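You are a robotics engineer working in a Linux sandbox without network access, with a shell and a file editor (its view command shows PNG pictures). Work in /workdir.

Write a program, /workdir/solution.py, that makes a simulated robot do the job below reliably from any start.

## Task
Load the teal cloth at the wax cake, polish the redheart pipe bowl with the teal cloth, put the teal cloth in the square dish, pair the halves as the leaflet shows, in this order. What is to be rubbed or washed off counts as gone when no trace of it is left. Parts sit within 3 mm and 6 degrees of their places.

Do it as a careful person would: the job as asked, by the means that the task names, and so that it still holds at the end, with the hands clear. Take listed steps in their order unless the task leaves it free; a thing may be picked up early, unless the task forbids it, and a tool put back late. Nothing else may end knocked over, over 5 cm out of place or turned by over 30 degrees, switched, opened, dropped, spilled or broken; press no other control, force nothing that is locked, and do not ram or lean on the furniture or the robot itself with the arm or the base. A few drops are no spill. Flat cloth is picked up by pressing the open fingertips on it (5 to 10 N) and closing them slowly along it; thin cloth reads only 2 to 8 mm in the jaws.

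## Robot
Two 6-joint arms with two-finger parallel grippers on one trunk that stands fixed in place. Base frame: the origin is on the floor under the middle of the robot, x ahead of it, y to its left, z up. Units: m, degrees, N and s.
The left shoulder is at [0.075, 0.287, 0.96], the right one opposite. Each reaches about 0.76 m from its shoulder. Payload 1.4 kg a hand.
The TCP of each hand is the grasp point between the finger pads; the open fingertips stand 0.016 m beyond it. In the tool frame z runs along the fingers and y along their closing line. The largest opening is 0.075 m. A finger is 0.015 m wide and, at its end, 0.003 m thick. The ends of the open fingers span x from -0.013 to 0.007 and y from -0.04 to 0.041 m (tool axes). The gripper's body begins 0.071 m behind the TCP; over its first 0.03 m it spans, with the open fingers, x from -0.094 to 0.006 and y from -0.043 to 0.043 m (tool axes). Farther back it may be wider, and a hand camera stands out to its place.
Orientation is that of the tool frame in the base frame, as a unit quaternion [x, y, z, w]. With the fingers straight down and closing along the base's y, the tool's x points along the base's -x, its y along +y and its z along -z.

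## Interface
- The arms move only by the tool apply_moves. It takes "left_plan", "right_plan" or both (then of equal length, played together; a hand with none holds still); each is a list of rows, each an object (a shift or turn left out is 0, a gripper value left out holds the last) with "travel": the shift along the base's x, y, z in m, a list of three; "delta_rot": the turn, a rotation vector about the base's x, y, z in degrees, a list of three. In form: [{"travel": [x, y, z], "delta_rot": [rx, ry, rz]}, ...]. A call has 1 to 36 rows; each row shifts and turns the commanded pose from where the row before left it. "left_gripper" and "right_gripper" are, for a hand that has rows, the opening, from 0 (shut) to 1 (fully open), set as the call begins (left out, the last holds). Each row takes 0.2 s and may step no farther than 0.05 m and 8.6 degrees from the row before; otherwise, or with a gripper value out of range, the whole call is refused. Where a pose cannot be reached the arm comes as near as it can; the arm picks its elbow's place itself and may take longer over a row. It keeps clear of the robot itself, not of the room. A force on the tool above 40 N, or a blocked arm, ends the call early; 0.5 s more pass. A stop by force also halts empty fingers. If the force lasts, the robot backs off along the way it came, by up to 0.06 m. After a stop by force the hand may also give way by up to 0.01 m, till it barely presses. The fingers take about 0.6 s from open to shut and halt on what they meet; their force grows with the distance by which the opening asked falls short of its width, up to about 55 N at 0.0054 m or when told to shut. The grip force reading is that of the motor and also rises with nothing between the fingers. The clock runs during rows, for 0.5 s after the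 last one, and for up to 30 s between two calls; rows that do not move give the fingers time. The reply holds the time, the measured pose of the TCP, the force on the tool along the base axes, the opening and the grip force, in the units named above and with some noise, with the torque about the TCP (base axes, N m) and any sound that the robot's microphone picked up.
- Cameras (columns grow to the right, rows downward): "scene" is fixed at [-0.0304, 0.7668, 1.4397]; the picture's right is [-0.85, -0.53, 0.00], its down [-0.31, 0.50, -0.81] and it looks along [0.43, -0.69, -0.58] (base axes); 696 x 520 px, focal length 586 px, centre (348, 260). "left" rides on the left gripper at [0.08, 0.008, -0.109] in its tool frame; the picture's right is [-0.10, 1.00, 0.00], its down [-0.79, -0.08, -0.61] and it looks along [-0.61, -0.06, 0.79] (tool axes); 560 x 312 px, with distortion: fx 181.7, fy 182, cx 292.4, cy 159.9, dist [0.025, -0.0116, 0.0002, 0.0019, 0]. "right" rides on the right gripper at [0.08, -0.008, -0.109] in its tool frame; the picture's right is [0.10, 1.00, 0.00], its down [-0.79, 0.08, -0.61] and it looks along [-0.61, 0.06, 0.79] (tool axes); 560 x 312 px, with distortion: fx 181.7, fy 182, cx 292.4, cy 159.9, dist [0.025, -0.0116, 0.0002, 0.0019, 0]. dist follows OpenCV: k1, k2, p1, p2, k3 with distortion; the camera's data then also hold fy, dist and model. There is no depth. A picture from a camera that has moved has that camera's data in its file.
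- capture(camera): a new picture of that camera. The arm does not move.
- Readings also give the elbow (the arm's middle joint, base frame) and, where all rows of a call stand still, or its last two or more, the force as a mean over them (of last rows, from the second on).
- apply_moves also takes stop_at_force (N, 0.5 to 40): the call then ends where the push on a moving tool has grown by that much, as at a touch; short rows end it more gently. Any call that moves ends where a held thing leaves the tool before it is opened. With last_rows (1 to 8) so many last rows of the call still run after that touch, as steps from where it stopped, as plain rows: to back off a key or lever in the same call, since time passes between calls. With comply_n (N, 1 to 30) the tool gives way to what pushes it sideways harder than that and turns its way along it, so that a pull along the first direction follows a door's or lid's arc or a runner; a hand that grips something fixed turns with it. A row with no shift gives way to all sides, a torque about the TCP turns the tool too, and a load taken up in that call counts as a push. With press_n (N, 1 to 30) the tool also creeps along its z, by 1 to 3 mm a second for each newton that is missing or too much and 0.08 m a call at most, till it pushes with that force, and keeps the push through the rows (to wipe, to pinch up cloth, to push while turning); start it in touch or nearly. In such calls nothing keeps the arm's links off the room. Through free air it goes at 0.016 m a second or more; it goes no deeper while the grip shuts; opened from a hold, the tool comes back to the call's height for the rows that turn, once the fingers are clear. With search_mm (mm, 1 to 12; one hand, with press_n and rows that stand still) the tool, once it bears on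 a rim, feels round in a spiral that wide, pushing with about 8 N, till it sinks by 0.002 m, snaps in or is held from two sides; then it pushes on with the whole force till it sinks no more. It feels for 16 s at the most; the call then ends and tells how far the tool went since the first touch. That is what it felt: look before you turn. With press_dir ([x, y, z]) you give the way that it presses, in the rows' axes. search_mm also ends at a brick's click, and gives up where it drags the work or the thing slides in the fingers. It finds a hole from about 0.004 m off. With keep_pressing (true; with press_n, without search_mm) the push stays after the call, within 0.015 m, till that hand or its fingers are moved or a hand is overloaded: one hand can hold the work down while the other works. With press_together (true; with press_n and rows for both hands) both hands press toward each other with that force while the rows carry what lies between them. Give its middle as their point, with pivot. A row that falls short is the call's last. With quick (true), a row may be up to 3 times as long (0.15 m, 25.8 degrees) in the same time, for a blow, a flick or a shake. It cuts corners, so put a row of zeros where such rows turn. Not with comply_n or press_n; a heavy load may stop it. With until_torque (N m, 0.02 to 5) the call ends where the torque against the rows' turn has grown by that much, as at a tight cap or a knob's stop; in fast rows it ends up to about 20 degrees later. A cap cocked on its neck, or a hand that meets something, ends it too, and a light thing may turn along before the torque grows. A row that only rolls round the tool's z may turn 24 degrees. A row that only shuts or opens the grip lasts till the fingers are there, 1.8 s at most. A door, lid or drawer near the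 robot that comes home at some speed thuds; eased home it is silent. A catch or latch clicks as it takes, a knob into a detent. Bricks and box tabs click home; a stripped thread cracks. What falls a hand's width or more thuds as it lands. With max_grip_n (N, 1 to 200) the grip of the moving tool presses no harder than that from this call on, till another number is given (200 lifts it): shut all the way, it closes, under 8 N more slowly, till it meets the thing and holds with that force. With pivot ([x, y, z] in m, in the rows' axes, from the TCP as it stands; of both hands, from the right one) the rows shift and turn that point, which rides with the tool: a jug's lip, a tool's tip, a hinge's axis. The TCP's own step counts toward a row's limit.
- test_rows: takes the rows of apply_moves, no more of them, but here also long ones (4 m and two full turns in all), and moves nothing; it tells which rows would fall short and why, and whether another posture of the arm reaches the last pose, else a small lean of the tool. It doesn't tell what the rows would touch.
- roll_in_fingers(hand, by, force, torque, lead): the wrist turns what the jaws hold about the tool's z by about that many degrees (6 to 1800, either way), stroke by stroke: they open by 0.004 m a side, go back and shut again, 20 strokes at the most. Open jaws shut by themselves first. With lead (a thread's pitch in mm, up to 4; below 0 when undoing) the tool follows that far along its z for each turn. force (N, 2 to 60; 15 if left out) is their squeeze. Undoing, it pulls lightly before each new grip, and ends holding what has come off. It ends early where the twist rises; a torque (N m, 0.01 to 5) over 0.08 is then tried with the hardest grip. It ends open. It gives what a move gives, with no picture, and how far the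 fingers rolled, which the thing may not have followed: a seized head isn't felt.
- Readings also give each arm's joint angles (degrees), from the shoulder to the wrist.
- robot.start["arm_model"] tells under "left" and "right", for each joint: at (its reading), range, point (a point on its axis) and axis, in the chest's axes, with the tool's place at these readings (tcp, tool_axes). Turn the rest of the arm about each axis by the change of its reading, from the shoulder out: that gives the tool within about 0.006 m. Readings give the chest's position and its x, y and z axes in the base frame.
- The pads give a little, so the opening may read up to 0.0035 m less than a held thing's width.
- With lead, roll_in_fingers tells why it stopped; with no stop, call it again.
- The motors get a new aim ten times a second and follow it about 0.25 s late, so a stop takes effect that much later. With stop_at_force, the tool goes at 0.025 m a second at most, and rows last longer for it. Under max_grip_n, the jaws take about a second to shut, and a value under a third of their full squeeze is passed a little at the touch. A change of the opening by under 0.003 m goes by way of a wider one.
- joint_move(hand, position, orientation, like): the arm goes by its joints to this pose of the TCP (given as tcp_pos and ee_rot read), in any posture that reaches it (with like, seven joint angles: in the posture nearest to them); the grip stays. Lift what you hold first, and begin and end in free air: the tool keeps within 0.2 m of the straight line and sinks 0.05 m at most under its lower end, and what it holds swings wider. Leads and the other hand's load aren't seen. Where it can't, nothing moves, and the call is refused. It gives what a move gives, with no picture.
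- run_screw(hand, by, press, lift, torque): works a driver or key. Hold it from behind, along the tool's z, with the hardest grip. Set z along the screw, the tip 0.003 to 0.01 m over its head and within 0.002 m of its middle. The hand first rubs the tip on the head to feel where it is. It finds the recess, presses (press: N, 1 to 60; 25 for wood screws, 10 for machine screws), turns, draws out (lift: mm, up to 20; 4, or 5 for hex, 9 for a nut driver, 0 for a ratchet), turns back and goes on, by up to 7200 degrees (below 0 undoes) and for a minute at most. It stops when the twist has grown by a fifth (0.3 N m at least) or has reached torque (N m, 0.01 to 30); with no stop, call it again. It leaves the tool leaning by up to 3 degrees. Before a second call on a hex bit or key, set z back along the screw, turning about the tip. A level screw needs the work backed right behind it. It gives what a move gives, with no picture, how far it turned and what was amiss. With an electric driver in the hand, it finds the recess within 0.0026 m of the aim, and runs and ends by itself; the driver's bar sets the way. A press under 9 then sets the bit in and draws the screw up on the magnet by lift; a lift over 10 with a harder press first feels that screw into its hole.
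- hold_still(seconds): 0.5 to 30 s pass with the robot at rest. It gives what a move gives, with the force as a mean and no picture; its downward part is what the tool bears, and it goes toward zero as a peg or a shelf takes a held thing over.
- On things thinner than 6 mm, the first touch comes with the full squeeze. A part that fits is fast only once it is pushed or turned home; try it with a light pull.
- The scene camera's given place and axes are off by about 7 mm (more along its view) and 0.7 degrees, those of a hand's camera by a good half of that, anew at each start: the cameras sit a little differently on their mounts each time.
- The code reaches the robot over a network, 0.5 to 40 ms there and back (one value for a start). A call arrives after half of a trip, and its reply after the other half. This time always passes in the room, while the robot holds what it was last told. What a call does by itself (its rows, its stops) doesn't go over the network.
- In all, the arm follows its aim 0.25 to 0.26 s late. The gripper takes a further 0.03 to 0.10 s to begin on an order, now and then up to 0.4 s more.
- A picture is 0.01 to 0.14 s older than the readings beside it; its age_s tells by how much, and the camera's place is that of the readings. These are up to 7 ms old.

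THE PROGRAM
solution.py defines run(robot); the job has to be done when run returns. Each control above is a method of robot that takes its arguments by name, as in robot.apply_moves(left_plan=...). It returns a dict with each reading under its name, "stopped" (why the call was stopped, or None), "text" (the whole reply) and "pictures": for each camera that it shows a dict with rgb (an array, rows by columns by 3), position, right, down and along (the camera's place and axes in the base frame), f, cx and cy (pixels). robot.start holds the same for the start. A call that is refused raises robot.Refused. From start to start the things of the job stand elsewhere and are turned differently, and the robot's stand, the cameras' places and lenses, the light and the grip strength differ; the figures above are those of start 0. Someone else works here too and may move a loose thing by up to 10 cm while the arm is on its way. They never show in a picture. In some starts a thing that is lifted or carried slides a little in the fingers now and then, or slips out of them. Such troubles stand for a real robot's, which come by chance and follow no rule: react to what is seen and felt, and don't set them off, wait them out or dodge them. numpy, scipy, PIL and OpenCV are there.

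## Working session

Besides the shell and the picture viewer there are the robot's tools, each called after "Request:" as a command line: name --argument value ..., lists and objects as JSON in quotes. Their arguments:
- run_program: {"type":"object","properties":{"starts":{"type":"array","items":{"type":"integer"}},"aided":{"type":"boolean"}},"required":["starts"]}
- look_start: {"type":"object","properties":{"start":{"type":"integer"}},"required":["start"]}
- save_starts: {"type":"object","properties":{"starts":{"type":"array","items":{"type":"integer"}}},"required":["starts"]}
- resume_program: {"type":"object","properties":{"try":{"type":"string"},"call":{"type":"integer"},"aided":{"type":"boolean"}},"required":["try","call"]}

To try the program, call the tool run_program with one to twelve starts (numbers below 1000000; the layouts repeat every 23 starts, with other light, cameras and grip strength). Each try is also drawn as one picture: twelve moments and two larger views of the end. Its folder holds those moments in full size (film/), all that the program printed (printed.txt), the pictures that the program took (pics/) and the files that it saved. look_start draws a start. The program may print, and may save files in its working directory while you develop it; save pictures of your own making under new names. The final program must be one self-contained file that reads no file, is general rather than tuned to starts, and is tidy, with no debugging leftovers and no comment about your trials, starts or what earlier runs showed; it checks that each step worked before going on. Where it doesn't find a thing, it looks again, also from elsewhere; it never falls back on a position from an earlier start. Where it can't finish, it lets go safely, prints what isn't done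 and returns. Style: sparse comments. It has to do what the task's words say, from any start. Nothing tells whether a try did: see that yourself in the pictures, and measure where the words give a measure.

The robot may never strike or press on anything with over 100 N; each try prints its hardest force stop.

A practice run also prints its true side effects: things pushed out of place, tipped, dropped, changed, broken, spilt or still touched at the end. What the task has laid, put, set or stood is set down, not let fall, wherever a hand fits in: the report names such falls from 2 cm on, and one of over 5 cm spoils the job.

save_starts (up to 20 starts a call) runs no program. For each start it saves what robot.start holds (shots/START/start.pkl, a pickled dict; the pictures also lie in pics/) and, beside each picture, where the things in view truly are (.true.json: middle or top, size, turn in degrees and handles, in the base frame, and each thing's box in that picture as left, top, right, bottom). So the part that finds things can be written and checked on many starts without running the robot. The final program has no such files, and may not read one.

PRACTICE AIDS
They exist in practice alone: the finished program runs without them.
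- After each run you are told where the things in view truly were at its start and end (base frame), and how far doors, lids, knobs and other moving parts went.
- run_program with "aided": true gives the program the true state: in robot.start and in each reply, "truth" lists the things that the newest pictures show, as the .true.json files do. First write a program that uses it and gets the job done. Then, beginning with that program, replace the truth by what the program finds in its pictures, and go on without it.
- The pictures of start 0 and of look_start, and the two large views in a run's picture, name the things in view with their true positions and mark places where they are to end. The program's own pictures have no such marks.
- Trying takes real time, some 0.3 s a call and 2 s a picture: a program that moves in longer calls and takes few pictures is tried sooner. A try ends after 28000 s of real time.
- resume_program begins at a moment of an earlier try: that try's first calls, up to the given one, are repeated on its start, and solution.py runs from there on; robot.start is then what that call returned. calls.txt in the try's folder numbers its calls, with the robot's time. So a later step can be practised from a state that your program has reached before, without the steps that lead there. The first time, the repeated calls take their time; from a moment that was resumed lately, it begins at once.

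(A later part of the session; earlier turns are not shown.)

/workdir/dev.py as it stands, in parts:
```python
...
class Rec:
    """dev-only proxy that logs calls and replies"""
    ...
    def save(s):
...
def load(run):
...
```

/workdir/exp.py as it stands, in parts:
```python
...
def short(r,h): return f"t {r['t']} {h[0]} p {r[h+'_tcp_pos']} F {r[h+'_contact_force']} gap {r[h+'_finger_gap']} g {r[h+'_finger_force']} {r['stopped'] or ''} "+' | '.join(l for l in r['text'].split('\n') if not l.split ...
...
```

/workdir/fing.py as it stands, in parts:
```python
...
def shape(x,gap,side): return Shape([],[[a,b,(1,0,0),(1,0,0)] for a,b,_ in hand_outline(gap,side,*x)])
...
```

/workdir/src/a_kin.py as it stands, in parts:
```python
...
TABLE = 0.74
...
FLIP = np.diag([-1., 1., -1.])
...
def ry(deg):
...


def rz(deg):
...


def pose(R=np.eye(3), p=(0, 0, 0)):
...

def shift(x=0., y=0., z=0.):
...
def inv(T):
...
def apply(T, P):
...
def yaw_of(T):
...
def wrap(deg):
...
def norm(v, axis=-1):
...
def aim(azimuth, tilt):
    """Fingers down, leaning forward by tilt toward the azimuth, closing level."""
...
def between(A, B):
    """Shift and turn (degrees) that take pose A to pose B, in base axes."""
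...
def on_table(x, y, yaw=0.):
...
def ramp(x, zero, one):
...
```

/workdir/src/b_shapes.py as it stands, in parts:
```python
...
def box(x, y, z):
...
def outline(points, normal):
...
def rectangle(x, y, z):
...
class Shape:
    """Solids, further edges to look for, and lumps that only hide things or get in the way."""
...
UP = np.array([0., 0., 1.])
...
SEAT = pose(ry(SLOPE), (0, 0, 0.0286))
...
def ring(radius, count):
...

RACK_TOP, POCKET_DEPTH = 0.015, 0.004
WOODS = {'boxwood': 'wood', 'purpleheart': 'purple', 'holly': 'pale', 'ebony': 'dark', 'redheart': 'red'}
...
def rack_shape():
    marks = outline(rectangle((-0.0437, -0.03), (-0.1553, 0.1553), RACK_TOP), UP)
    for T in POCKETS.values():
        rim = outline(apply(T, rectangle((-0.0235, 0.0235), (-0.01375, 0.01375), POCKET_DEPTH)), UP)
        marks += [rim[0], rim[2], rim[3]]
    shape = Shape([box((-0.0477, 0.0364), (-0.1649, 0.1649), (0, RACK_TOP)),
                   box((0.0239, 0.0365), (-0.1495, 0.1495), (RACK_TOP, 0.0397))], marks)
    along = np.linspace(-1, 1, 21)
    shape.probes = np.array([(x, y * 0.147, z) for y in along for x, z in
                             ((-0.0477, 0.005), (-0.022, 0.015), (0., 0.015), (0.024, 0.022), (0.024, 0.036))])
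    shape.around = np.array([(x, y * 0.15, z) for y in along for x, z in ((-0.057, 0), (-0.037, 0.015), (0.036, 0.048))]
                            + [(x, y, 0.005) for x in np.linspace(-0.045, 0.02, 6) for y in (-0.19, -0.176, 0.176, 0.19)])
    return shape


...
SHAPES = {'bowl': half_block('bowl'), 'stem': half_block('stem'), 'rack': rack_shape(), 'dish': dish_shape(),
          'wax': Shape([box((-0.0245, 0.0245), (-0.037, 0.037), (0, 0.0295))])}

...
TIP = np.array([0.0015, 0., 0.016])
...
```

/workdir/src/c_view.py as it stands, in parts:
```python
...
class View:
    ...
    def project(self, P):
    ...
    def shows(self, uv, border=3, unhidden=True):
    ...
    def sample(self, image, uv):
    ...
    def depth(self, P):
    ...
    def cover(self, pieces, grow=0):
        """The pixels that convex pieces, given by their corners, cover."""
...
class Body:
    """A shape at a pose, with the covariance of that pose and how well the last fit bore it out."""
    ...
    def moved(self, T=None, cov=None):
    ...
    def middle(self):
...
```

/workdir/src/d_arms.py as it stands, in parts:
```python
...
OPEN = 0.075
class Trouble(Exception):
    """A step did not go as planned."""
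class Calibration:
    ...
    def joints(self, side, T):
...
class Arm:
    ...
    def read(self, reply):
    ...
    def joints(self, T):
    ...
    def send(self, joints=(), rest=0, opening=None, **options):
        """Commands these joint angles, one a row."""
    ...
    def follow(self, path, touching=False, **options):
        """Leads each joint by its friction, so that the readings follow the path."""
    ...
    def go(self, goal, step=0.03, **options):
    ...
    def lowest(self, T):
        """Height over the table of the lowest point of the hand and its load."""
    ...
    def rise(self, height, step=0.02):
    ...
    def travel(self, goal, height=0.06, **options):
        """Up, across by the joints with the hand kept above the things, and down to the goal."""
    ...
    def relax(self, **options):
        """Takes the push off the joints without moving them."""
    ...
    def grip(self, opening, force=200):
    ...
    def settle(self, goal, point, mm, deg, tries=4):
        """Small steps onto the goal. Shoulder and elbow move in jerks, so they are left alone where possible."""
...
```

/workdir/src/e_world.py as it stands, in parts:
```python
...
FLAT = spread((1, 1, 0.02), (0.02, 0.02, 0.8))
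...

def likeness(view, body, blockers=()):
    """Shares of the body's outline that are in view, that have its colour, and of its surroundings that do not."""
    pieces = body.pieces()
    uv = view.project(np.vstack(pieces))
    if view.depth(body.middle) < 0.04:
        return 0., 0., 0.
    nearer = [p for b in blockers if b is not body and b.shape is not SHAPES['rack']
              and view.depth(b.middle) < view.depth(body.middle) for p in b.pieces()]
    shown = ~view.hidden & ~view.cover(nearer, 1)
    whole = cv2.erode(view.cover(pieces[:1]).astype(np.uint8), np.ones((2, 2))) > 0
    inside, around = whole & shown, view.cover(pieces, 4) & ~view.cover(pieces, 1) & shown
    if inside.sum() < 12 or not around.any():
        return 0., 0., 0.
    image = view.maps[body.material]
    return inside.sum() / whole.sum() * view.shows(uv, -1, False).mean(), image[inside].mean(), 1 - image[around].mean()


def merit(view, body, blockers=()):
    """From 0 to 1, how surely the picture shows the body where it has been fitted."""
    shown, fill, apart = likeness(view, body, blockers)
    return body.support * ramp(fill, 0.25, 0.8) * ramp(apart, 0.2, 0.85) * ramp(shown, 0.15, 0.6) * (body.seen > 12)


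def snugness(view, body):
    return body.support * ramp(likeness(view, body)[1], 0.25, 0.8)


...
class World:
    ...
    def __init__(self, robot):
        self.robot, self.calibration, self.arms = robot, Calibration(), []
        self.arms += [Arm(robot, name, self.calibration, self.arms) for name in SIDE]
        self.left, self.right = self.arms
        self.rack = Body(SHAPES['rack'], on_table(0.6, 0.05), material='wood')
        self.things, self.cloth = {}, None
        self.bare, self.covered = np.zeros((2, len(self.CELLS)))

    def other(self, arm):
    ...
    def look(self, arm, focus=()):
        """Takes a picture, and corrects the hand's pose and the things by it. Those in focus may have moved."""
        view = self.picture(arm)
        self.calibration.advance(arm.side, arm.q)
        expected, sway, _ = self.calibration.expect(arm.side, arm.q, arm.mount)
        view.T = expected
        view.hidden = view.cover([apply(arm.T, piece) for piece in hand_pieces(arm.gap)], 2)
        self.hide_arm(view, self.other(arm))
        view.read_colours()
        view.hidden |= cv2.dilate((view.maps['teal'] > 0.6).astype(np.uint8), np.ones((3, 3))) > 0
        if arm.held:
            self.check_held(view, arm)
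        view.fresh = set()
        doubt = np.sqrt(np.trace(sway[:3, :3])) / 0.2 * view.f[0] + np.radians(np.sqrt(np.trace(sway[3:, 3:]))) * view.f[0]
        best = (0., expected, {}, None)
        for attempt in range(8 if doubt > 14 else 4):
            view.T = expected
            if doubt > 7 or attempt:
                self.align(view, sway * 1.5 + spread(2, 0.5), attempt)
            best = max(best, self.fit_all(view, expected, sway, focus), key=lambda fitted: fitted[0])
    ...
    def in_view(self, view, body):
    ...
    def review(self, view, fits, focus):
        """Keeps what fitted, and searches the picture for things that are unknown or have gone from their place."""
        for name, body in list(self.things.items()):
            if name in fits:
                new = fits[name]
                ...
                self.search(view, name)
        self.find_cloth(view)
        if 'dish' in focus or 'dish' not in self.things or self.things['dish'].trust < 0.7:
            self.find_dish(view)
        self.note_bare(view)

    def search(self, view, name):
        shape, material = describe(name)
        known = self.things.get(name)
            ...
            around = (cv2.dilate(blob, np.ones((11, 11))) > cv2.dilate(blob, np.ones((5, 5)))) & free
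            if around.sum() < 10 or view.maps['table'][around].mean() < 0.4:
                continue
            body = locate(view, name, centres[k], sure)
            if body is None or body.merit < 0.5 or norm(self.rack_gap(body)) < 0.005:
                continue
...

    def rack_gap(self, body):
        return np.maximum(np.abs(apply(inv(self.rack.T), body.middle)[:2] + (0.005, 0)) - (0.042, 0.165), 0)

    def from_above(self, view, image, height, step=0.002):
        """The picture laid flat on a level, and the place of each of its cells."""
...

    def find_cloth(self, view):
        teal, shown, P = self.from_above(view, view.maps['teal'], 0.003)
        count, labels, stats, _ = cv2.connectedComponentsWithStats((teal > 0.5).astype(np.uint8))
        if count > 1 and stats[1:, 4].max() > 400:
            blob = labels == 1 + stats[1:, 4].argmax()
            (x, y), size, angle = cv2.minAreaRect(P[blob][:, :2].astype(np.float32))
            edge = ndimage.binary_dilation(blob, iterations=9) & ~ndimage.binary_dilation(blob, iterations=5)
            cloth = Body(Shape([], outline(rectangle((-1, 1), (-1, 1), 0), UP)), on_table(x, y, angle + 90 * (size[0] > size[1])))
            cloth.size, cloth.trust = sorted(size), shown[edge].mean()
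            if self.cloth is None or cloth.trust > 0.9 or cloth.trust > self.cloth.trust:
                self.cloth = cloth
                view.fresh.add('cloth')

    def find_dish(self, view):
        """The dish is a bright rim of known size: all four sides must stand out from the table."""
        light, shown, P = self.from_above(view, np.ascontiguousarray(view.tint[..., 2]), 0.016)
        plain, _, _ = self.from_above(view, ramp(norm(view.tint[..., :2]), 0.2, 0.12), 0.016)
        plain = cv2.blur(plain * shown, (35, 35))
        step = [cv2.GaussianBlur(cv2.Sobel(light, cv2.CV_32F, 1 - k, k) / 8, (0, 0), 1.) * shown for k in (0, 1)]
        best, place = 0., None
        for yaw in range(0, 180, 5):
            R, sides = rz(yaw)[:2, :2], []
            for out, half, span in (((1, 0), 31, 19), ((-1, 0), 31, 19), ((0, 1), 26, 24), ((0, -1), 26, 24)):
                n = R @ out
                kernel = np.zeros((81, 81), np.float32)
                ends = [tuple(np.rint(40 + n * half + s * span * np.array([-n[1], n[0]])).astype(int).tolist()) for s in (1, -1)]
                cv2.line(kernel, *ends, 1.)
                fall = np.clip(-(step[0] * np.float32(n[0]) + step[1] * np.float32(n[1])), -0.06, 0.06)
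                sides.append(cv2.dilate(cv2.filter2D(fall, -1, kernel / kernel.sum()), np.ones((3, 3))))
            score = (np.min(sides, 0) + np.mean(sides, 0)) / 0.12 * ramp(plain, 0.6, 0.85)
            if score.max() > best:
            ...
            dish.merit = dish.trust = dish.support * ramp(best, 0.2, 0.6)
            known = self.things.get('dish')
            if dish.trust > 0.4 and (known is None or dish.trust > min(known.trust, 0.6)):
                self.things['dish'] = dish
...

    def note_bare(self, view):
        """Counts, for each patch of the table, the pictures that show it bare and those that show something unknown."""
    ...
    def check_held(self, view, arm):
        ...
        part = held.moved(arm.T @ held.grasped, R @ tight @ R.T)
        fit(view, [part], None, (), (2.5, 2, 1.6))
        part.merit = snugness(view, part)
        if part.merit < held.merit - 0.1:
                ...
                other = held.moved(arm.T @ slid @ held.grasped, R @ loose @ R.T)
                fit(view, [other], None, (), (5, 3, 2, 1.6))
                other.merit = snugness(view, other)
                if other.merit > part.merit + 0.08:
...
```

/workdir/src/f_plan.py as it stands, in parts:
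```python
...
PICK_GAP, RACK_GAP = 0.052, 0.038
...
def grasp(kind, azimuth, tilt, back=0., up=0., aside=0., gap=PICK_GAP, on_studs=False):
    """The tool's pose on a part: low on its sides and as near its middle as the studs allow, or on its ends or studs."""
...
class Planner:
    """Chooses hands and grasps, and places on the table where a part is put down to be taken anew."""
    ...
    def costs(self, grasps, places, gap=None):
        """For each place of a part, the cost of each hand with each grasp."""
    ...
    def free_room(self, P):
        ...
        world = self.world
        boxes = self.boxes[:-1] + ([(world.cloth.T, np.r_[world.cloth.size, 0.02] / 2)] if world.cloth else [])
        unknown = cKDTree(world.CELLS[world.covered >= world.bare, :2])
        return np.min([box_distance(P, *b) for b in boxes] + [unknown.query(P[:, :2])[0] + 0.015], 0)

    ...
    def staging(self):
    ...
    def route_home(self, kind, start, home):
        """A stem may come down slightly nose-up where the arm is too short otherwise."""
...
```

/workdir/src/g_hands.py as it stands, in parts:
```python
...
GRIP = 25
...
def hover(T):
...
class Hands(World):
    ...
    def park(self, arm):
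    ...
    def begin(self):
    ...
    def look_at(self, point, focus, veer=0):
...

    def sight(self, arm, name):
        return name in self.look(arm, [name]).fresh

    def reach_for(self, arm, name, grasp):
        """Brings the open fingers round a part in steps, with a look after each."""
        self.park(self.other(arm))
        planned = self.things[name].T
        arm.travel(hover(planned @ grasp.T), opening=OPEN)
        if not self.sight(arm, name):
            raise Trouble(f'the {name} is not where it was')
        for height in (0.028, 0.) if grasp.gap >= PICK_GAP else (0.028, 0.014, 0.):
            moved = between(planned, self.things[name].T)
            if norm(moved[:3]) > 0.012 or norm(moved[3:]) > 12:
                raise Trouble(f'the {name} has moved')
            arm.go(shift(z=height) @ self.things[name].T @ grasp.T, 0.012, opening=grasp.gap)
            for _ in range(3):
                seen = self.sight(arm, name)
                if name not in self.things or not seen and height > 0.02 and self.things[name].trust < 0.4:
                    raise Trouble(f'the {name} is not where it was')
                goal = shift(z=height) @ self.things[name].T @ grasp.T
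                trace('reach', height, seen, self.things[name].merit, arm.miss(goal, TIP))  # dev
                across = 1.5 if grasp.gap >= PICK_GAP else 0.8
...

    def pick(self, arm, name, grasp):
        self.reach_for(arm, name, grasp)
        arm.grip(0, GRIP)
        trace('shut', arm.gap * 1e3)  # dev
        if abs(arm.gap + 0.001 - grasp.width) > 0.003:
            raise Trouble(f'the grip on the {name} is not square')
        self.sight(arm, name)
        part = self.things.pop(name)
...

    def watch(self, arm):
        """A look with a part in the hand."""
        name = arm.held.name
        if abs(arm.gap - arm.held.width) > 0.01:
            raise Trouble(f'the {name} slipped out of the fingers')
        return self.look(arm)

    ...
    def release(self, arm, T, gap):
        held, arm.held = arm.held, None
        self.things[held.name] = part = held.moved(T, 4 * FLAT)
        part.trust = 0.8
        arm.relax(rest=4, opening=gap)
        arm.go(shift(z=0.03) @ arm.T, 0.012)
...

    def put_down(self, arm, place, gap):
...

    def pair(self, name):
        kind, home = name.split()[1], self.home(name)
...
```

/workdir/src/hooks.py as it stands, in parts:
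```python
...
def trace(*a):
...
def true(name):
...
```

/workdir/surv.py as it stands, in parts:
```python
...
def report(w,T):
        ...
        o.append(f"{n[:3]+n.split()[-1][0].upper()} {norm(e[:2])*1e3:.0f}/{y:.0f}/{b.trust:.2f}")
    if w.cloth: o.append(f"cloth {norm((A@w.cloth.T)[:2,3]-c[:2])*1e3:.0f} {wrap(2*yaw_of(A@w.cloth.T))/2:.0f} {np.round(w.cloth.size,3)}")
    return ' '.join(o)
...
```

View /workdir/v/a.jpg

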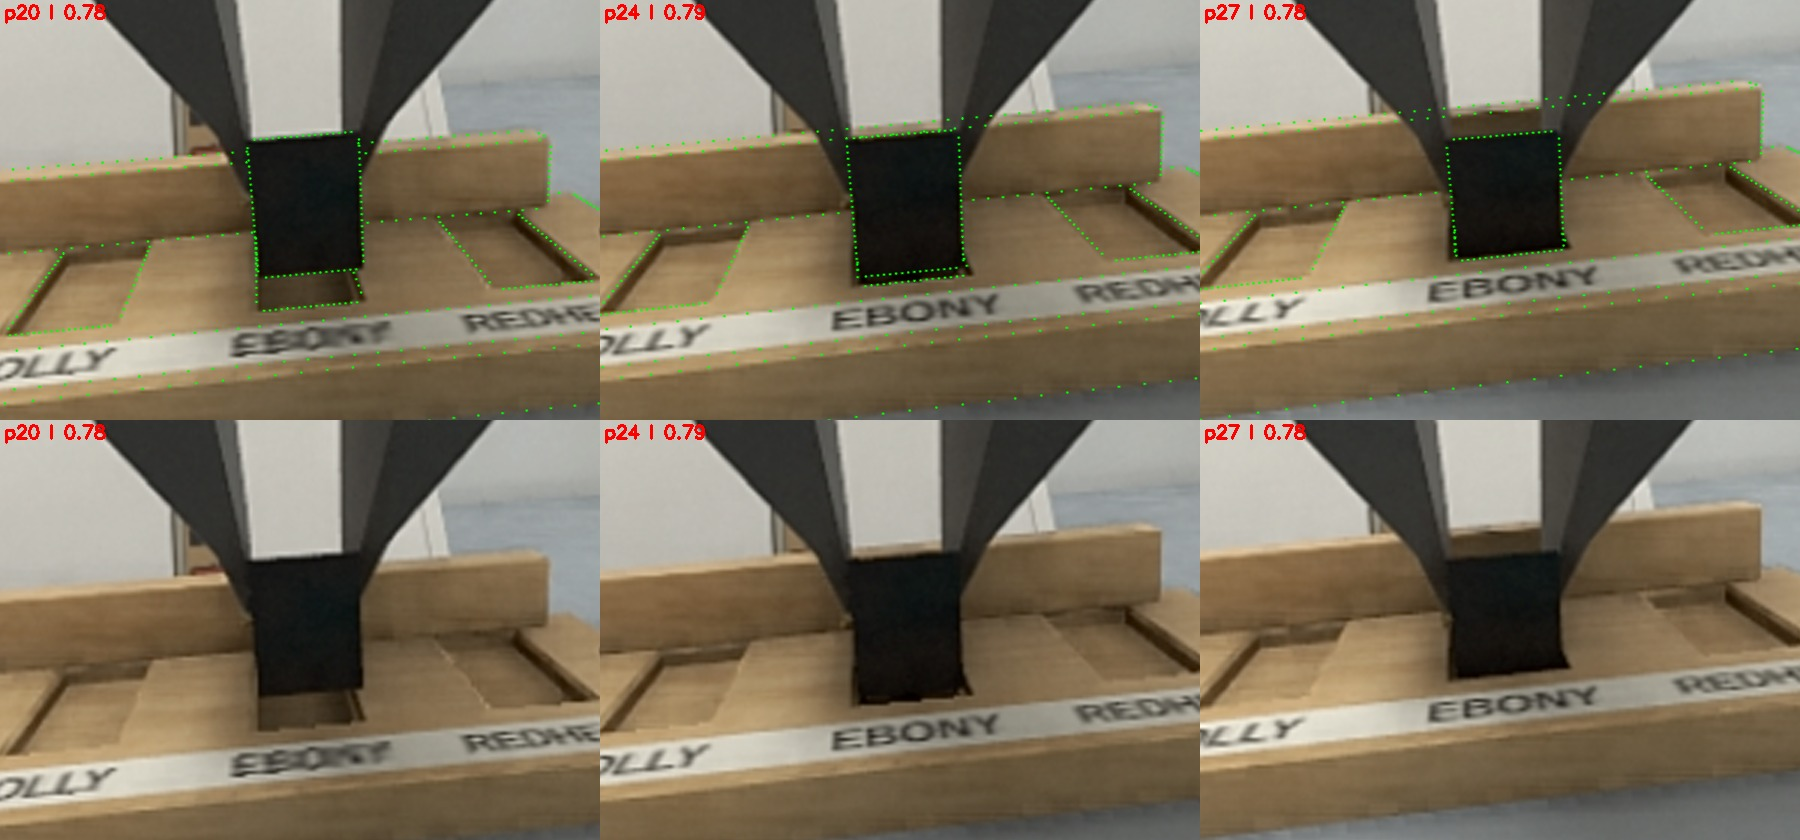

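```bash
cd /workdir && python3 - <<'E'
s=open('src/b_shapes.py').read()
s=s.replace("RACK_TOP, POCKET_DEPTH = 0.015, 0.004","RACK_TOP, POCKET_DEPTH = 0.015, 0.005").replace("(-0.01375, 0.01375)","(-0.0141, 0.0141)")
s=s.replace("""(0, 0.0295))])}""","""(0, 0.0295))]),
          'cloth': Shape([], outline(rectangle((-0.0425, 0.0425), (-0.05, 0.05), 0.003), UP), [box((-0.0425, 0.0425), (-0.05, 0.05), (0, 0.005))])}""")
open('src/b_shapes.py','w').write(s)

s=open('src/e_world.py').read()
a=s.index("def likeness"); b=s.index("def merit")
s=s[:a]+'''def likeness(view, body, blockers=()):
    """Shares of the body's outline that are in view, that have its colour, and of its surroundings that do not."""
    if view.depth(body.middle) < 0.04:
        return 0., 0., 0.
    pieces, others = body.pieces(), [b for b in blockers if b is not body]
    uv = view.project(np.vstack(pieces))
    if any(b.shape is SHAPES['rack'] and off_rack(b, body) == 0 for b in others):
        pieces = [np.maximum(P, (-9, -9, TABLE + RACK_TOP)) for P in pieces]
    nearer = [p for b in others if b.shape is not SHAPES['rack'] and b.middle[2] > body.middle[2] - 0.012
              and view.depth(b.middle) < view.depth(body.middle) for p in b.pieces()]
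    alike = [p for b in others if b.material == body.material for p in b.pieces()]
    shown = ~view.hidden & ~view.cover(nearer, 1)
    whole = cv2.erode(view.cover(pieces[:1]).astype(np.uint8), np.ones((2, 2))) > 0
    inside, around = whole & shown, view.cover(pieces, 4) & ~view.cover(pieces + alike, 1) & shown
    if inside.sum() < 12:
        return 0., 0., 0.
    image = view.maps[body.material]
    return (inside.sum() / whole.sum() * view.shows(uv, -1, False).mean(), image[inside].mean(),
            1 - image[around].sum() / (around.sum() + 10))


def off_rack(rack, body):
    return norm(np.maximum(np.abs(apply(inv(rack.T), body.middle)[:2] + (0.005, 0)) - (0.042, 0.165), 0))


'''+s[b:]
s=s.replace("def snugness(view, body):\n    return body.support * ramp(likeness(view, body)[1], 0.25, 0.8)","def snugness(view, body, blockers):\n    return body.support * ramp(likeness(view, body, blockers)[1], 0.25, 0.8)")
s=s.replace("fit(view, [part], None, (), (2.5, 2, 1.6))","fit(view, [part], None, [self.rack], (2.5, 2, 1.6))").replace("snugness(view, part)","snugness(view, part, [self.rack])")
s=s.replace("fit(view, [other], None, (), (5, 3, 2, 1.6))","fit(view, [other], None, [self.rack], (5, 3, 2, 1.6))").replace("snugness(view, other)","snugness(view, other, [self.rack])")
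s=s.replace("norm(self.rack_gap(body)) < 0.005","off_rack(self.rack, body) < 0.005")
a=s.index("    def rack_gap"); b=s.index("    def from_above"); s=s[:a]+s[b:]
s=s.replace("        self.things, self.cloth = {}, None\n","        self.things, self.last_seen = {}, {}\n")
s=s.replace("        if arm.held:\n            self.check_held","        if arm.held and arm.held.shape.solids:\n            self.check_held")
s=s.replace('''        self.find_cloth(view)
        if 'dish' in focus''','''        if 'cloth' not in held:
            self.find_cloth(view)
        if 'dish' in focus''')
s=s.replace("        self.note_bare(view)\n\n    def search","        self.note_bare(view)\n        self.last_seen.update({name: self.things[name].middle for name in view.fresh & set(self.things)})\n\n    def search")
a=s.index("    def find_cloth"); b=s.index("        light, shown, P = self.from_above")
s=s[:a]+'''    def find_cloth(self, view):
        known = self.things.get('cloth')
        if known:
            uv = view.project(apply(known.T, known.shape.probes))
            bare = view.shows(uv) & (view.depth(known.middle) > 0.05) & (view.sample(view.maps['table'], uv) > 0.5)
            known.trust *= 0.3 if bare.mean() > 0.6 else 1
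        teal, shown, P = self.from_above(view, view.maps['teal'], 0.004)
        count, labels, stats, _ = cv2.connectedComponentsWithStats((teal > 0.5).astype(np.uint8))
        if count > 1 and 300 < stats[1:, 4].max() < 4000:
            blob = labels == 1 + stats[1:, 4].argmax()
            (x, y), size, angle = cv2.minAreaRect(P[blob][:, :2].astype(np.float32))
            edge = ndimage.binary_dilation(blob, iterations=9) & ~ndimage.binary_dilation(blob, iterations=5)
            cloth = Body(SHAPES['cloth'], on_table(x, y, angle + 90 * (size[0] > size[1])), material='teal')
            cloth.patch, cloth.trust = P[blob], shown[edge].mean() * ramp(norm(cloth.middle - view.T[:3, 3]), 0.7, 0.35)
            if known is None or cloth.trust > min(0.8, known.trust):
                self.things['cloth'] = cloth
                view.fresh.add('cloth')

    def find_dish(self, view):
        """The dish is a bright rim of known size: all four sides must stand out from the table."""
        known = self.things.get('dish')
        if known and self.in_view(view, known) > 0.3:
            dish = known.moved(cov=16 * FLAT)
            fit(view, [dish], None, (), (4, 3, 2))
            if dish.support > 0.7 and dish.seen > 30 and known.trust > 0.6:
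                dish.trust, self.things['dish'] = known.trust, dish
                view.fresh.add('dish')
                return
            known.trust *= 0.4 if dish.support < 0.35 and dish.seen > 40 else 1
'''+s[b:]
s=s.replace("ramp(norm(view.tint[..., :2]), 0.2, 0.12), 0.016)\n        plain = cv2.blur(plain * shown, (35, 35))","ramp(norm(view.tint[..., :2]), 0.2, 0.12), 0.016)\n        teal, _, _ = self.from_above(view, view.maps['teal'], 0.016)\n        plain = cv2.blur(np.maximum(plain * shown, cv2.dilate(teal, np.ones((5, 5)))), (35, 35))")
s=s.replace("            known = self.things.get('dish')\n            if dish.trust","            if dish.trust")
s=s.replace("if around.sum() < 10 or view.maps['table'][around].mean() < 0.4:","if around.sum() < 10 or view.maps['table'][around].mean() < (0.6 if name == 'wax' else 0.4):")
open('src/e_world.py','w').write(s)

s=open('src/f_plan.py').read()
s=s.replace("        boxes = self.boxes[:-1] + ([(world.cloth.T, np.r_[world.cloth.size, 0.02] / 2)] if world.cloth else [])\n","").replace("for b in boxes] + [unknown","for b in self.boxes] + [unknown")
open('src/f_plan.py','w').write(s)

s=open('src/g_hands.py').read()
s=s.replace('''    def sight(self, arm, name):
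        return name in self.look(arm, [name]).fresh
''','''    def sight(self, arm, name):
        return name in self.look(arm, [name]).fresh

    def lose(self, name):
        if name in self.things:
            self.things[name].trust = min(self.things[name].trust, 0.2)
        raise Trouble(f'the {name} is not where it was')

    def find(self, name):
        """A thing whose place is unsure is looked for round where it last was, then all over the table."""
        points = []
        if name in self.last_seen:
            points += [(self.last_seen[name] + d, veer) for d, veer in zip([0, 0, *ring(0.09, 4)], (0, 35, 0, 0, 0, 0))]
        points += [(np.array([x, y, TABLE]), 0) for y in (-0.2, -0.4, 0., 0.2, 0.4) for x in (0.5, 0.7, 0.3)]
        for point, veer in points:
            if name in self.things and self.things[name].trust > 0.5:
                return self.things[name]
            trace('seeking', name, point * 1e3)  # dev
            self.look_at(point, [name], veer)
        raise Trouble(f'the {name} was not found')
''')
s=s.replace("        if not self.sight(arm, name):\n            raise Trouble(f'the {name} is not where it was')","        if not self.sight(arm, name):\n            self.lose(name)")
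s=s.replace("self.things[name].trust < 0.4:\n                    raise Trouble(f'the {name} is not where it was')","self.things[name].trust < 0.4:\n                    self.lose(name)")
s=s.replace('''    def reach_for(self, arm, name, grasp):
        """Brings the open fingers round a part in steps, with a look after each."""
        self.park(self.other(arm))
''','''    def reach_for(self, arm, name, grasp):
        """Brings the open fingers round a part in steps, with a look after each."""
''')
s=s.replace('''    def pick(self, arm, name, grasp):
        self.reach_for(arm, name, grasp)
        arm.grip(0, GRIP)
        trace('shut', arm.gap * 1e3)  # dev
        if abs(arm.gap + 0.001 - grasp.width) > 0.003:
            raise Trouble(f'the grip on the {name} is not square')
''','''    def take_hold(self, arm, name, grasp):
        self.reach_for(arm, name, grasp)
        arm.grip(0, GRIP)
        trace('shut', arm.gap * 1e3)  # dev
        if abs(arm.gap - grasp.width) > 0.003:
            raise Trouble(f'the grip on the {name} is not square')

    def pick(self, arm, name, grasp):
        self.park(self.other(arm))
        self.take_hold(arm, name, grasp)
''')
a=s.index("    def pair(self")
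s=s[:a]+'''    def move_part(self, name, route, finish):
        """Follows a route leg by leg, planning anew each time the part lies on the table."""
        for _ in range(5):
            leg = route(self.find(name).T)
            trace('LEG', name, leg.arm.name, leg.last, leg.cost, 'tilt', np.degrees(np.arccos(-leg.grasp.T[2, 2])), 'gap', leg.grasp.gap * 1e3, leg.place[:2, 3] * 1e3, yaw_of(leg.place))  # dev
            if not np.isfinite(leg.cost):
                raise Trouble(f'no hand can get at the {name}')
            self.pick(leg.arm, name, leg.grasp)
            if leg.last:
                return finish(leg)
            self.put_down(leg.arm, leg.place, leg.grasp.gap)
        raise Trouble(f'the {name} did not get to its place')

    def pair(self, name):
        kind, home = name.split()[1], self.home(name)
        seat = self.seat_bowl if kind == 'bowl' else self.seat_stem
        self.move_part(name, lambda T: self.planner(name).route_home(kind, T, home), lambda leg: seat(leg.arm, home))
        trace('DONE', name, between(home, self.things[name].T), self.things[name].merit, true(name))  # dev

    def recover(self):
        """Back to empty hands above the table; the cloth alone stays in its hand."""
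        for arm in self.arms:
            held = arm.held
            if held and not self.still_holds(arm):
                self.last_seen[held.name], arm.held = arm.T[:3, 3], None
            if not arm.held and arm.lowest(arm.T) < 0.05:
                arm.relax(rest=3, opening=max(arm.gap + 0.012, RACK_GAP))
            arm.rise(0.065, 0.012)
        for arm in self.arms:
            if arm.held and arm.held.shape.solids:
                self.set_aside(arm)

    def still_holds(self, arm):
        return abs(arm.gap - arm.held.width) < 0.01 if arm.held.shape.solids else arm.gap > 0.0012

    def set_aside(self, arm):
        planner = Planner(self)
        places, extra = planner.staging()
        cost = planner.cost(arm, places @ inv(arm.held.T), PICK_GAP) + extra + 10 * norm(places[:, :3, 3] - arm.T[:3, 3])
        self.put_down(arm, places[cost.argmin()], arm.gap + 0.016)
'''
s=s.replace('''        name = arm.held.name
        if abs(arm.gap - arm.held.width) > 0.01:
            raise Trouble(f'the {name} slipped out of the fingers')
        return self.look(arm)''','''        if not self.still_holds(arm):
            raise Trouble(f'the {arm.held.name} slipped out of the fingers')
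        return self.look(arm, focus)''').replace('def watch(self, arm):\n        """A look with a part in the hand."""','def watch(self, arm, focus=()):\n        """A look with something in the hand."""')
s=s.replace("        self.things[held.name] = part = held.moved(T, 4 * FLAT)\n","        self.things[held.name] = part = held.moved(T, 4 * FLAT)\n        self.last_seen[held.name] = part.middle\n")
open('src/g_hands.py','w').write(s)
E
cat > src/h_job.py <<'E'
from g_hands import *

BOWL = 'redheart bowl'
PINCH_GAP = 0.045
HANGING = Shape([box((-0.04, 0.04), (-0.015, 0.015), (0, 0.04))])
HOLD = grasp('bowl', 0, 45, back=0.011)
RUB = pose(ry(20) @ aim(90, 5), (0.011, 0, 0.002)) @ shift(*-TIP)


def tips_at(R, point):
    return pose(R, point) @ shift(*-TIP)


class Job(Hands):
    """The steps of the task. The right hand works the cloth while the left one steadies the bowl."""

    def easiest(self, arm, point, azimuths, gap, skip, turn_cost=0.):
        """The most upright comfortable pose with the fingertips at a point."""
        azimuth, tilt = np.meshgrid(azimuths, np.arange(4, 42, 3))
        poses = tips_at(aim(azimuth, tilt), point)
        cost = Planner(self, skip).cost(arm, poses, gap) + 0.1 * tilt + turn_cost
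        if not np.isfinite(cost.min()):
            raise Trouble(f'the {arm.name} hand cannot get at the {skip[0]}')
        return poses.reshape(-1, 4, 4)[cost.argmin()]

    def take_cloth(self):
        arm = self.right
        self.park(self.left)
        cloth, skew = self.find('cloth'), np.tile([0, -12, 12, -25, 25], 2)
        T = self.easiest(arm, cloth.middle, yaw_of(cloth.T) + np.repeat([0, 180], 5) + skew, PINCH_GAP, ['cloth'], 0.12 * np.abs(skew))
        arm.travel(shift(z=0.035) @ hover(T), opening=OPEN)
        self.look(arm, ['cloth'])
        if self.things['cloth'].trust < 0.5 or norm(self.things['cloth'].middle - cloth.middle) > 0.015:
            raise Trouble('the cloth has moved')
        T = shift(*self.things['cloth'].middle - cloth.middle) @ T
        arm.go(shift(z=0.025) @ T, 0.015, opening=PINCH_GAP)
        view = self.look(arm)
        if view.sample(view.maps['teal'], view.project(apply(T, TIP) + ring(0.012, 8))).mean() < 0.5:
            self.lose('cloth')
        arm.go(shift(z=0.007) @ T, 0.008)
        arm.settle(shift(z=0.005) @ T, TIP, (3, 3, 3), 4)
        arm.go(shift(z=-0.014) @ T, 0.005, touching=True)
        arm.send(rest=10, opening=0, max_grip_n=7)
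        arm.send(rest=3, opening=0, max_grip_n=200)
        trace('pinch', arm.gap * 1e3, 'tilt', np.degrees(np.arccos(-T[2, 2])), arm.force, arm.miss(T, TIP))  # dev
        self.things.pop('cloth')
        arm.held = Body(HANGING, shift(*TIP))
        arm.held.name = 'cloth'
        arm.go(shift(z=0.07) @ T, 0.01)
        self.watch(arm)

    def scrub(self, arm, T, normal, along, depth, strokes):
        """Presses the cloth on a face and moves it to and fro; tells whether it stayed on the face, and how far it went."""
        arm.go(shift(*0.008 * normal) @ T, 0.008)
        pressed = shift(*-depth * normal) @ T
        arm.go(pressed, 0.005, touching=True)
        swing = np.tile([0.5, 1, 1, 0.5, -0.5, -1, -1, -0.5], strokes // 2)
        arm.follow(arm.joints(pose(p=np.outer(np.r_[swing, 0], along)) @ pressed), touching=True)
        miss = -arm.miss(T, TIP)[:3]
        trace('scrub', miss * 1e3, miss @ normal * 1e3, arm.force, arm.gap * 1e3)  # dev
        arm.go(shift(*0.04 * normal) @ T, 0.012)
        return miss @ normal > -0.6 * depth

    def load_cloth(self):
        arm = self.right
        wax = self.find('wax')
        top = apply(wax.T, (0, 0, 0.032))
        T = self.easiest(arm, top, yaw_of(wax.T) + np.arange(0, 360, 15), 0.004, ['wax'])
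        arm.travel(shift(*0.08 * UP - 0.04 * rz(yaw_of(T @ pose(FLIP)))[:, 0]) @ T, 0.045)
        if 'wax' not in self.watch(arm, ['wax']).fresh:
            self.lose('wax')
        if norm(self.things['wax'].middle - wax.middle) > 0.015:
            raise Trouble('the wax has moved')
        T = shift(*self.things['wax'].middle - wax.middle) @ T
        arm.go(shift(z=0.04) @ T, 0.015)
        if not self.scrub(arm, T, UP, 0.024 * wax.T[:3, 1], 0.012, 8):
            self.lose('wax')
        self.watch(arm)

    def bench_costs(self, planner, places):
        cost = planner.cost(self.left, places @ HOLD.T, HOLD.gap) + planner.cost(self.right, places @ SEAT @ RUB, 0.004)
        return cost + 20 * ramp(norm(places[..., :3, 3] - self.things['wax'].middle), 0.19, 0.1)

    def bench_bowl(self):
        """Puts the bowl where one hand can hold it and the other rub it."""
        self.find('wax')

        def route(start):
            planner = Planner(self, [BOWL])
            places, extra = planner.staging()
            cost = extra + self.bench_costs(planner, places)
            best = np.argsort(cost)[:25]
            return planner.route('bowl', start, places[best], lambda grasps: planner.costs(grasps, places[best]) + 2 * cost[best, None])

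        self.move_part(BOWL, route, lambda leg: self.put_down(leg.arm, leg.place, leg.grasp.gap))

    def haze(self, view):
        """How grey the bowl is, as its green over its red."""
        bowl = self.things[BOWL]
        inside = cv2.erode(view.cover(bowl.pieces()[:1]).astype(np.uint8), np.ones((5, 5))) > 0
        return view.tint[inside & ~view.hidden, 0]

    def polish(self):
        left, right = self.arms
        self.park(right)
        self.take_hold(left, BOWL, HOLD)
        for lap in range(3):
            for k in range(3):
                view = self.look(left, [BOWL])
                red = self.haze(view)
                trace('red', lap, k, np.percentile(red, [5, 25, 50, 75, 95]) * 100)  # dev
                face = self.things[BOWL].T @ SEAT
                T, normal = face @ RUB, face[:3, 2]
                if k == 0:
                    right.travel(shift(*0.05 * normal + 0.03 * face[:3, 0]) @ T, 0.045)
                    right.go(shift(*0.035 * normal) @ T, 0.015)
                self.watch(right)
                right.settle(shift(*0.03 * normal) @ T, TIP, (2, 2, 8), 4)
                self.scrub(right, T, normal, 0.009 * face[:3, 0], 0.011, 8)
            right.go(shift(*0.06 * normal + 0.04 * face[:3, 0]) @ T, 0.015)
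            if lap == 1:
                self.load_cloth()
        self.park(right)
        view = self.look(left, [BOWL])
        trace('red', np.percentile(self.haze(view), [5, 25, 50, 75, 95]) * 100)  # dev
        left.relax(rest=4, opening=PICK_GAP)
        left.go(hover(left.T), 0.012)
        self.look(left, [BOWL])

    def put_cloth(self):
        arm = self.right
        self.park(self.left)
        dish = self.find('dish')
        T = self.easiest(arm, apply(dish.T, (0, 0, 0.016)), yaw_of(dish.T) + np.array([90, -90, 0, 180]), 0.03, ['dish'], np.array([0, 0, 4, 4]))
        arm.travel(shift(z=0.09) @ T, 0.045)
        self.watch(arm, ['dish'])
        if self.things['dish'].trust < 0.5 or norm(self.things['dish'].middle - dish.middle) > 0.015:
            raise Trouble('the dish has moved')
        T = shift(*self.things['dish'].middle - dish.middle) @ T
        arm.go(shift(z=0.04) @ T, 0.015)
        arm.settle(shift(z=0.04) @ T, TIP, (2, 2, 8), 5)
        arm.go(T, 0.007, touching=True)
        arm.held = None
        arm.relax(rest=4, opening=0.03)
        arm.go(shift(z=0.1) @ T, 0.015)
        self.look(arm, ['dish', 'cloth'])
        trace('cloth in dish', apply(inv(self.things['dish'].T), self.things['cloth'].middle) * 1e3)  # dev

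    def persist(self, step, *arguments, tries=4):
        """Does a step, and after any trouble clears up and tries it again."""
        for attempt in range(tries):
            try:
                if attempt:
                    self.recover()
                return step(*arguments)
            except Trouble as trouble:
                trace('TROUBLE', trouble)  # dev
                last = trouble
        raise last
E
python3 - <<'E'
import re
s=open('/workdir/src/h_job.py').read()
s=s.replace("HANGING = Shape([box((-0.04, 0.04), (-0.015, 0.015), (0, 0.04))])","HANGING = Shape([], outline(rectangle((-0.04, 0.04), (-0.015, 0.015), 0.035), UP))")
open('/workdir/src/h_job.py','w').write(s)
s=open('/workdir/surv.py').read()
s=s.replace("    if w.cloth: o.append(f\"cloth {norm((A@w.cloth.T)[:2,3]-c[:2])*1e3:.0f} {wrap(2*yaw_of(A@w.cloth.T))/2:.0f} {np.round(w.cloth.size,3)}\")","    k=w.things.get('cloth')\n    if k: o.append(f\"cloth {norm((A@k.T)[:2,3]-c[:2])*1e3:.0f} {wrap(2*yaw_of(A@k.T))/2:.0f} {k.trust:.2f}\")")
open('/workdir/surv.py','w').write(s)
E
cat > solution.py <<'E'
import sys; sys.path[:0]=['/workdir','/workdir/src']
import dev
from h_job import *
def run(robot):
    r=dev.Rec(robot); w=Job(r)
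    try:
        w.begin()
        for step in (w.bench_bowl,w.take_cloth,w.load_cloth,w.polish,w.put_cloth): w.persist(step,tries=2)
        for n in ('redheart bowl','redheart stem','boxwood bowl','boxwood stem'): w.persist(w.pair,n,tries=3)
        for a in w.arms: w.park(a)
    except Trouble as e: print(e)
    finally: r.save()
E
python3 surv.py 14 19 | cut -c1-330
```

```text
14  MR72R73R65R79R76R80R78R75 MR85R87R80R83R87R88R87R80 44s boxB 1/-1/0.91 purB 1/-0/0.85 holB 3/-1/0.82 eboB 3/-0/0.95 redB 2/-1/0.92 boxS 3/-1/0.73 purS 2/0/0.92 holS 1/0/0.95 eboS 2/0/0.94 redS 2/0/0.92 waxW 2/0/0.87 disD 3/-0/0.42 cloth 2 4 0.88
19  MR91R86R83R84R82R85R90R81 MR77R81s83R82s85R79R82R68 40s boxB 3/-1/0.87 purB 4/-0/0.87 holB 2/-1/0.69 eboB 4/-1/0.91 redB 5/0/0.92 boxS 3/0/0.93 purS 2/-0/0.91 holS 1/1/0.89 eboS 2/-0/0.84 redS 2/-0/0.96 waxW 4/1/0.74 disD 8/0/0.74 cloth 3 3 0.92
```

Request:
run_program --starts '[0]' --aided true

```text
start 0: the program ran to its end; ended at 143 s after 74 calls; force stops 0; side effects: wj scrap is still touched; picture: runs/013_start0/film.png
truly, at the start (base frame, m): teal cloth middle [0.455, 0.002, 0.742], its own corners [[0.408, 0.049, 0.742], [0.417, -0.05, 0.742], [0.501, -0.044, 0.742], [0.492, 0.055, 0.742]], 100% lying open; wax cake middle [0.429, -0.115, 0.755], turned 23.0 degrees; redheart pipe bowl middle [0.343, -0.306, 0.757], turned -136.0 degrees; square dish top [0.27, -0.134, 0.744], turned -99.0 degrees; boxwood pipe bowl middle [0.445, 0.311, 0.757], turned -57.0 degrees; boxwood pipe stem middle [0.55, -0.263, 0.745], turned -21.0 degrees; purpleheart pipe bowl middle [0.504, 0.418, 0.757], turned 29.0 degrees; purpleheart pipe stem middle [0.598, -0.115, 0.745], turned -29.0 degrees; holly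 pipe bowl middle [0.591, 0.424, 0.757], turned 133.0 degrees; holly pipe stem middle [0.523, -0.109, 0.745], turned 5.0 degrees; ebony pipe bowl middle [0.407, 0.244, 0.757], turned 2.0 degrees; ebony pipe stem middle [0.632, -0.183, 0.745], turned 20.0 degrees; redheart pipe stem middle [0.519, -0.185, 0.745], turned 17.0 degrees; square dish middle [0.27, -0.134, 0.748], turned -99.0 degrees
truly, at the end (base frame, m): teal cloth middle [0.38, -0.195, 0.881], its own corners [[0.361, -0.153, 0.859], [0.334, -0.193, 0.861], [0.412, -0.223, 0.858], [0.419, -0.209, 0.86]], 27% lying open; wax cake middle [0.429, -0.115, 0.755], turned 23.0 degrees; redheart pipe bowl middle [0.341, 0.087, 0.757], turned -90.0 degrees; square dish top [0.27, -0.134, 0.744], turned -99.0 degrees; boxwood pipe bowl middle [0.445, 0.311, 0.757], turned -57.0 degrees; boxwood pipe stem middle [0.55, -0.263, 0.745], turned -21.0 degrees; purpleheart pipe bowl middle [0.504, 0.418, 0.757], turned 29.0 degrees; purpleheart pipe stem middle [0.598, -0.115, 0.745], turned -29.0 degrees; holly pipe bowl middle [0.591, 0.424, 0.757], turned 133.0 degrees; holly pipe stem middle [0.523, -0.109, 0.745], turned 5.0 degrees; ebony pipe bowl middle [0.407, 0.244, 0.757], turned 2.0 degrees; ebony pipe stem middle [0.632, -0.183, 0.745], turned 20.0 degrees; redheart pipe stem middle [0.519, -0.185, 0.745], turned 17.0 degrees; square dish middle [0.27, -0.134, 0.748], turned -99.0 degrees; leaflet middle [0.746, 0.186, 0.873], turned -88.0 degrees
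the right arm fell short of its path
```

```bash
cd /workdir && grep -v survey runs/013_start0/trace.txt | grep -v ' reach '
```

```text
2 p0 t3 rack [592.9 99.9 740.0] [np.float64(0.95)]
34 p14 t70 LEG redheart bowl right True 10.00 tilt 4.00 gap 52.00 [350.0 80.0] -90.00
41 p17 t80 shut 25.70
42 p18 t80 in hand [-1.3 0.2 -1.8 -0.0 -0.2 -0.3]
47 p20 t91 down [3.5 -3.7 2.4 -0.4 -1.0 -0.1] 1.93 0.78
49 p21 t93 down [1.2 -2.0 1.5 0.2 -0.3 -0.0] 1.36 0.76
51 p22 t96 down [1.0 -1.9 1.4 0.2 -0.4 -0.2] 1.18 0.76
64 p25 t122 pinch 3.20 tilt 7.00 [-7.6 -5.0 7.8] [-2.3 -2.3 -0.5 -0.2 0.9 -0.1]
69 p27 t130 TROUBLE the wax is not where it was
69 p27 t130 seeking wax [437.4 -127.2 754.3]
74 p28 t143 TROUBLE the right arm fell short of its path
```

```bash
cd /workdir
python3 - <<'E'
import dev,sys
sys.path[:0]=['src']
from exp import short
log=dev.load('013')
for i in (70,71,72,73,74):
    n,k,r=log[i]; print(i,n,len(k.get('right_plan',[])),short(r,'right')[:420],r['right_joint angles'])
E
python3 sn.py 013 "[25,26,27,28]" 2 1.4
```

```text
70 apply_moves 18 t 134.1 r p [0.265, -0.3633, 0.9305] F [7.3, -0.1, 2.0] gap 0.0032 g 55.3   [-18.5, -11.6, 0.0, 125.4, 56.3, 85.2, -11.8]
71 apply_moves 0 t 139.0 r p [0.2646, -0.3634, 0.9303] F [6.1, 0.2, 1.4] gap 0.0032 g 54.3   [-18.6, -11.7, 0.0, 125.5, 56.3, 85.1, -12.1]Traceback (most recent call last):
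  File "<stdin>", line 6, in <module>
  File "/workdir/exp.py", line 34, in short
    def short(r,h): return f"t {r['t']} {h[0]} p {r[h+'_tcp_pos']} F {r[h+'_contact_force']} gap {r[h+'_finger_gap']} g {r[h+'_finger_force']} {r['stopped'] or ''} "+' | '.join(l for l in r['text'].split('\n') if not l.split(':')[0].endswith(('pos','rot','force','torque','gap','elbow','position','axes','angles','z of')) and not l.startswith('t:'))
                                ~^^^^^
KeyError: 't'
```

View /workdir/v/a.jpg

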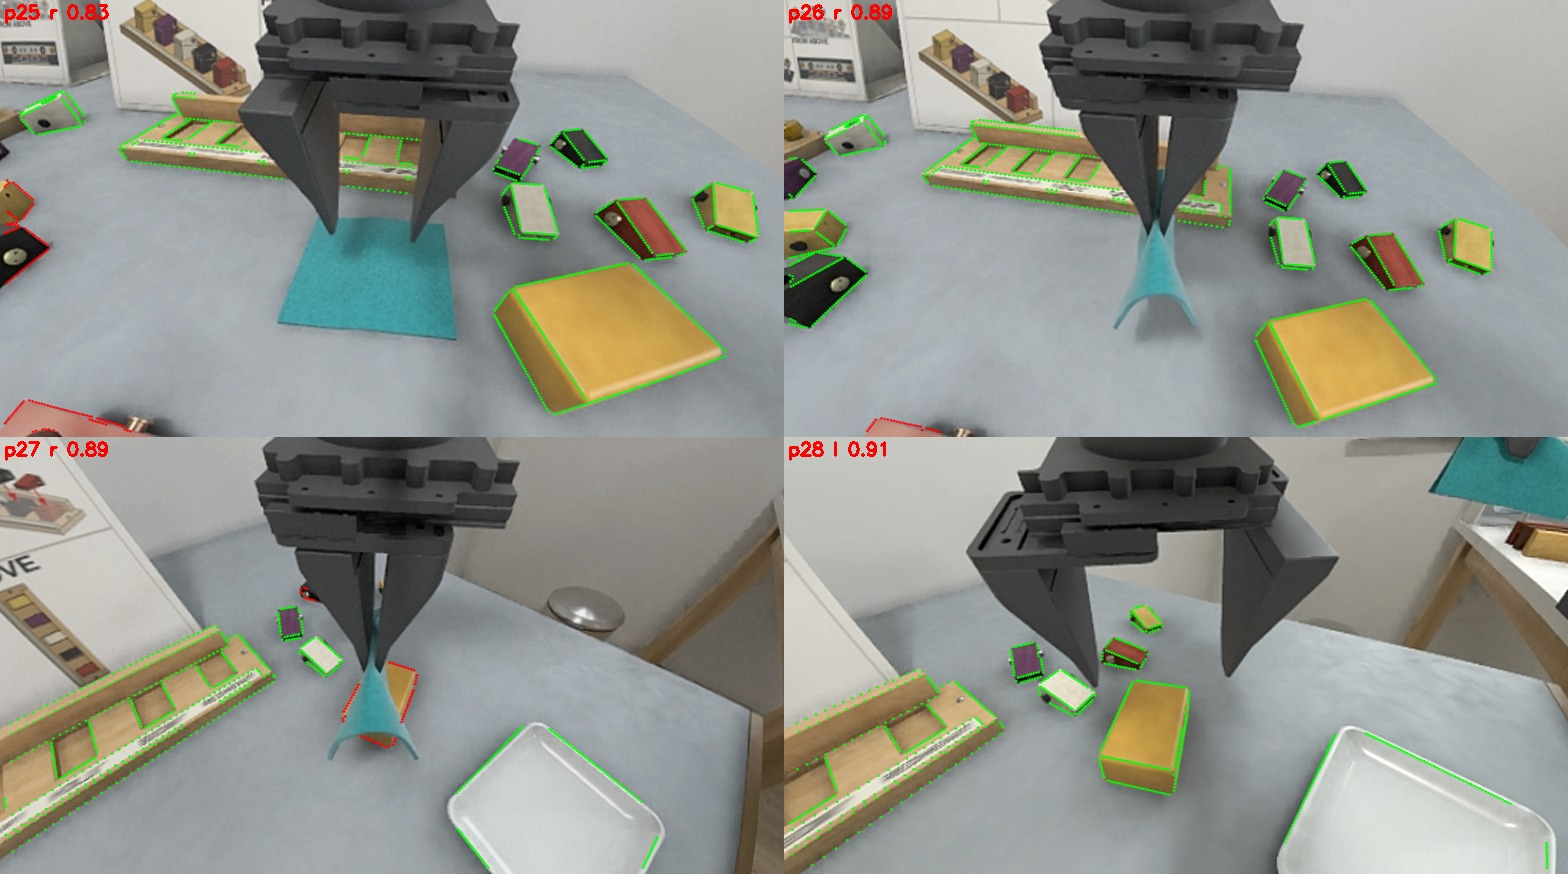

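```bash
cd /workdir && python3 - <<'E'
import dev,sys
sys.path[:0]=['src']
from exp import short
log=dev.load('013')
for i in (73,74):
    n,k,r=log[i]; print(i,n,len(k.get('right_plan',[])),short(r,'right')[:420],r['left_tcp_pos'])
print(log[72][2].keys())
E
```

```text
73 apply_moves 17 t 141.9 r p [0.3839, -0.1977, 0.9045] F [-7.7, -2.5, -1.7] gap 0.0032 g 54.8  right hand out of reach, approached as far as the arm can: row 11 (row 11: the arm would meet the other arm; short by 0.005 m and 1.0 degrees) [0.4095, -0.119, 0.8337]
74 joint_move 0 t 142.7 r p [0.3839, -0.1975, 0.9048] F [0.9, 0.3, -0.3] gap 0.0032 g 54.4   [0.4095, -0.1191, 0.8337]
dict_keys(['stopped', 'text', 'taken', 'truth', 'pictures'])
```

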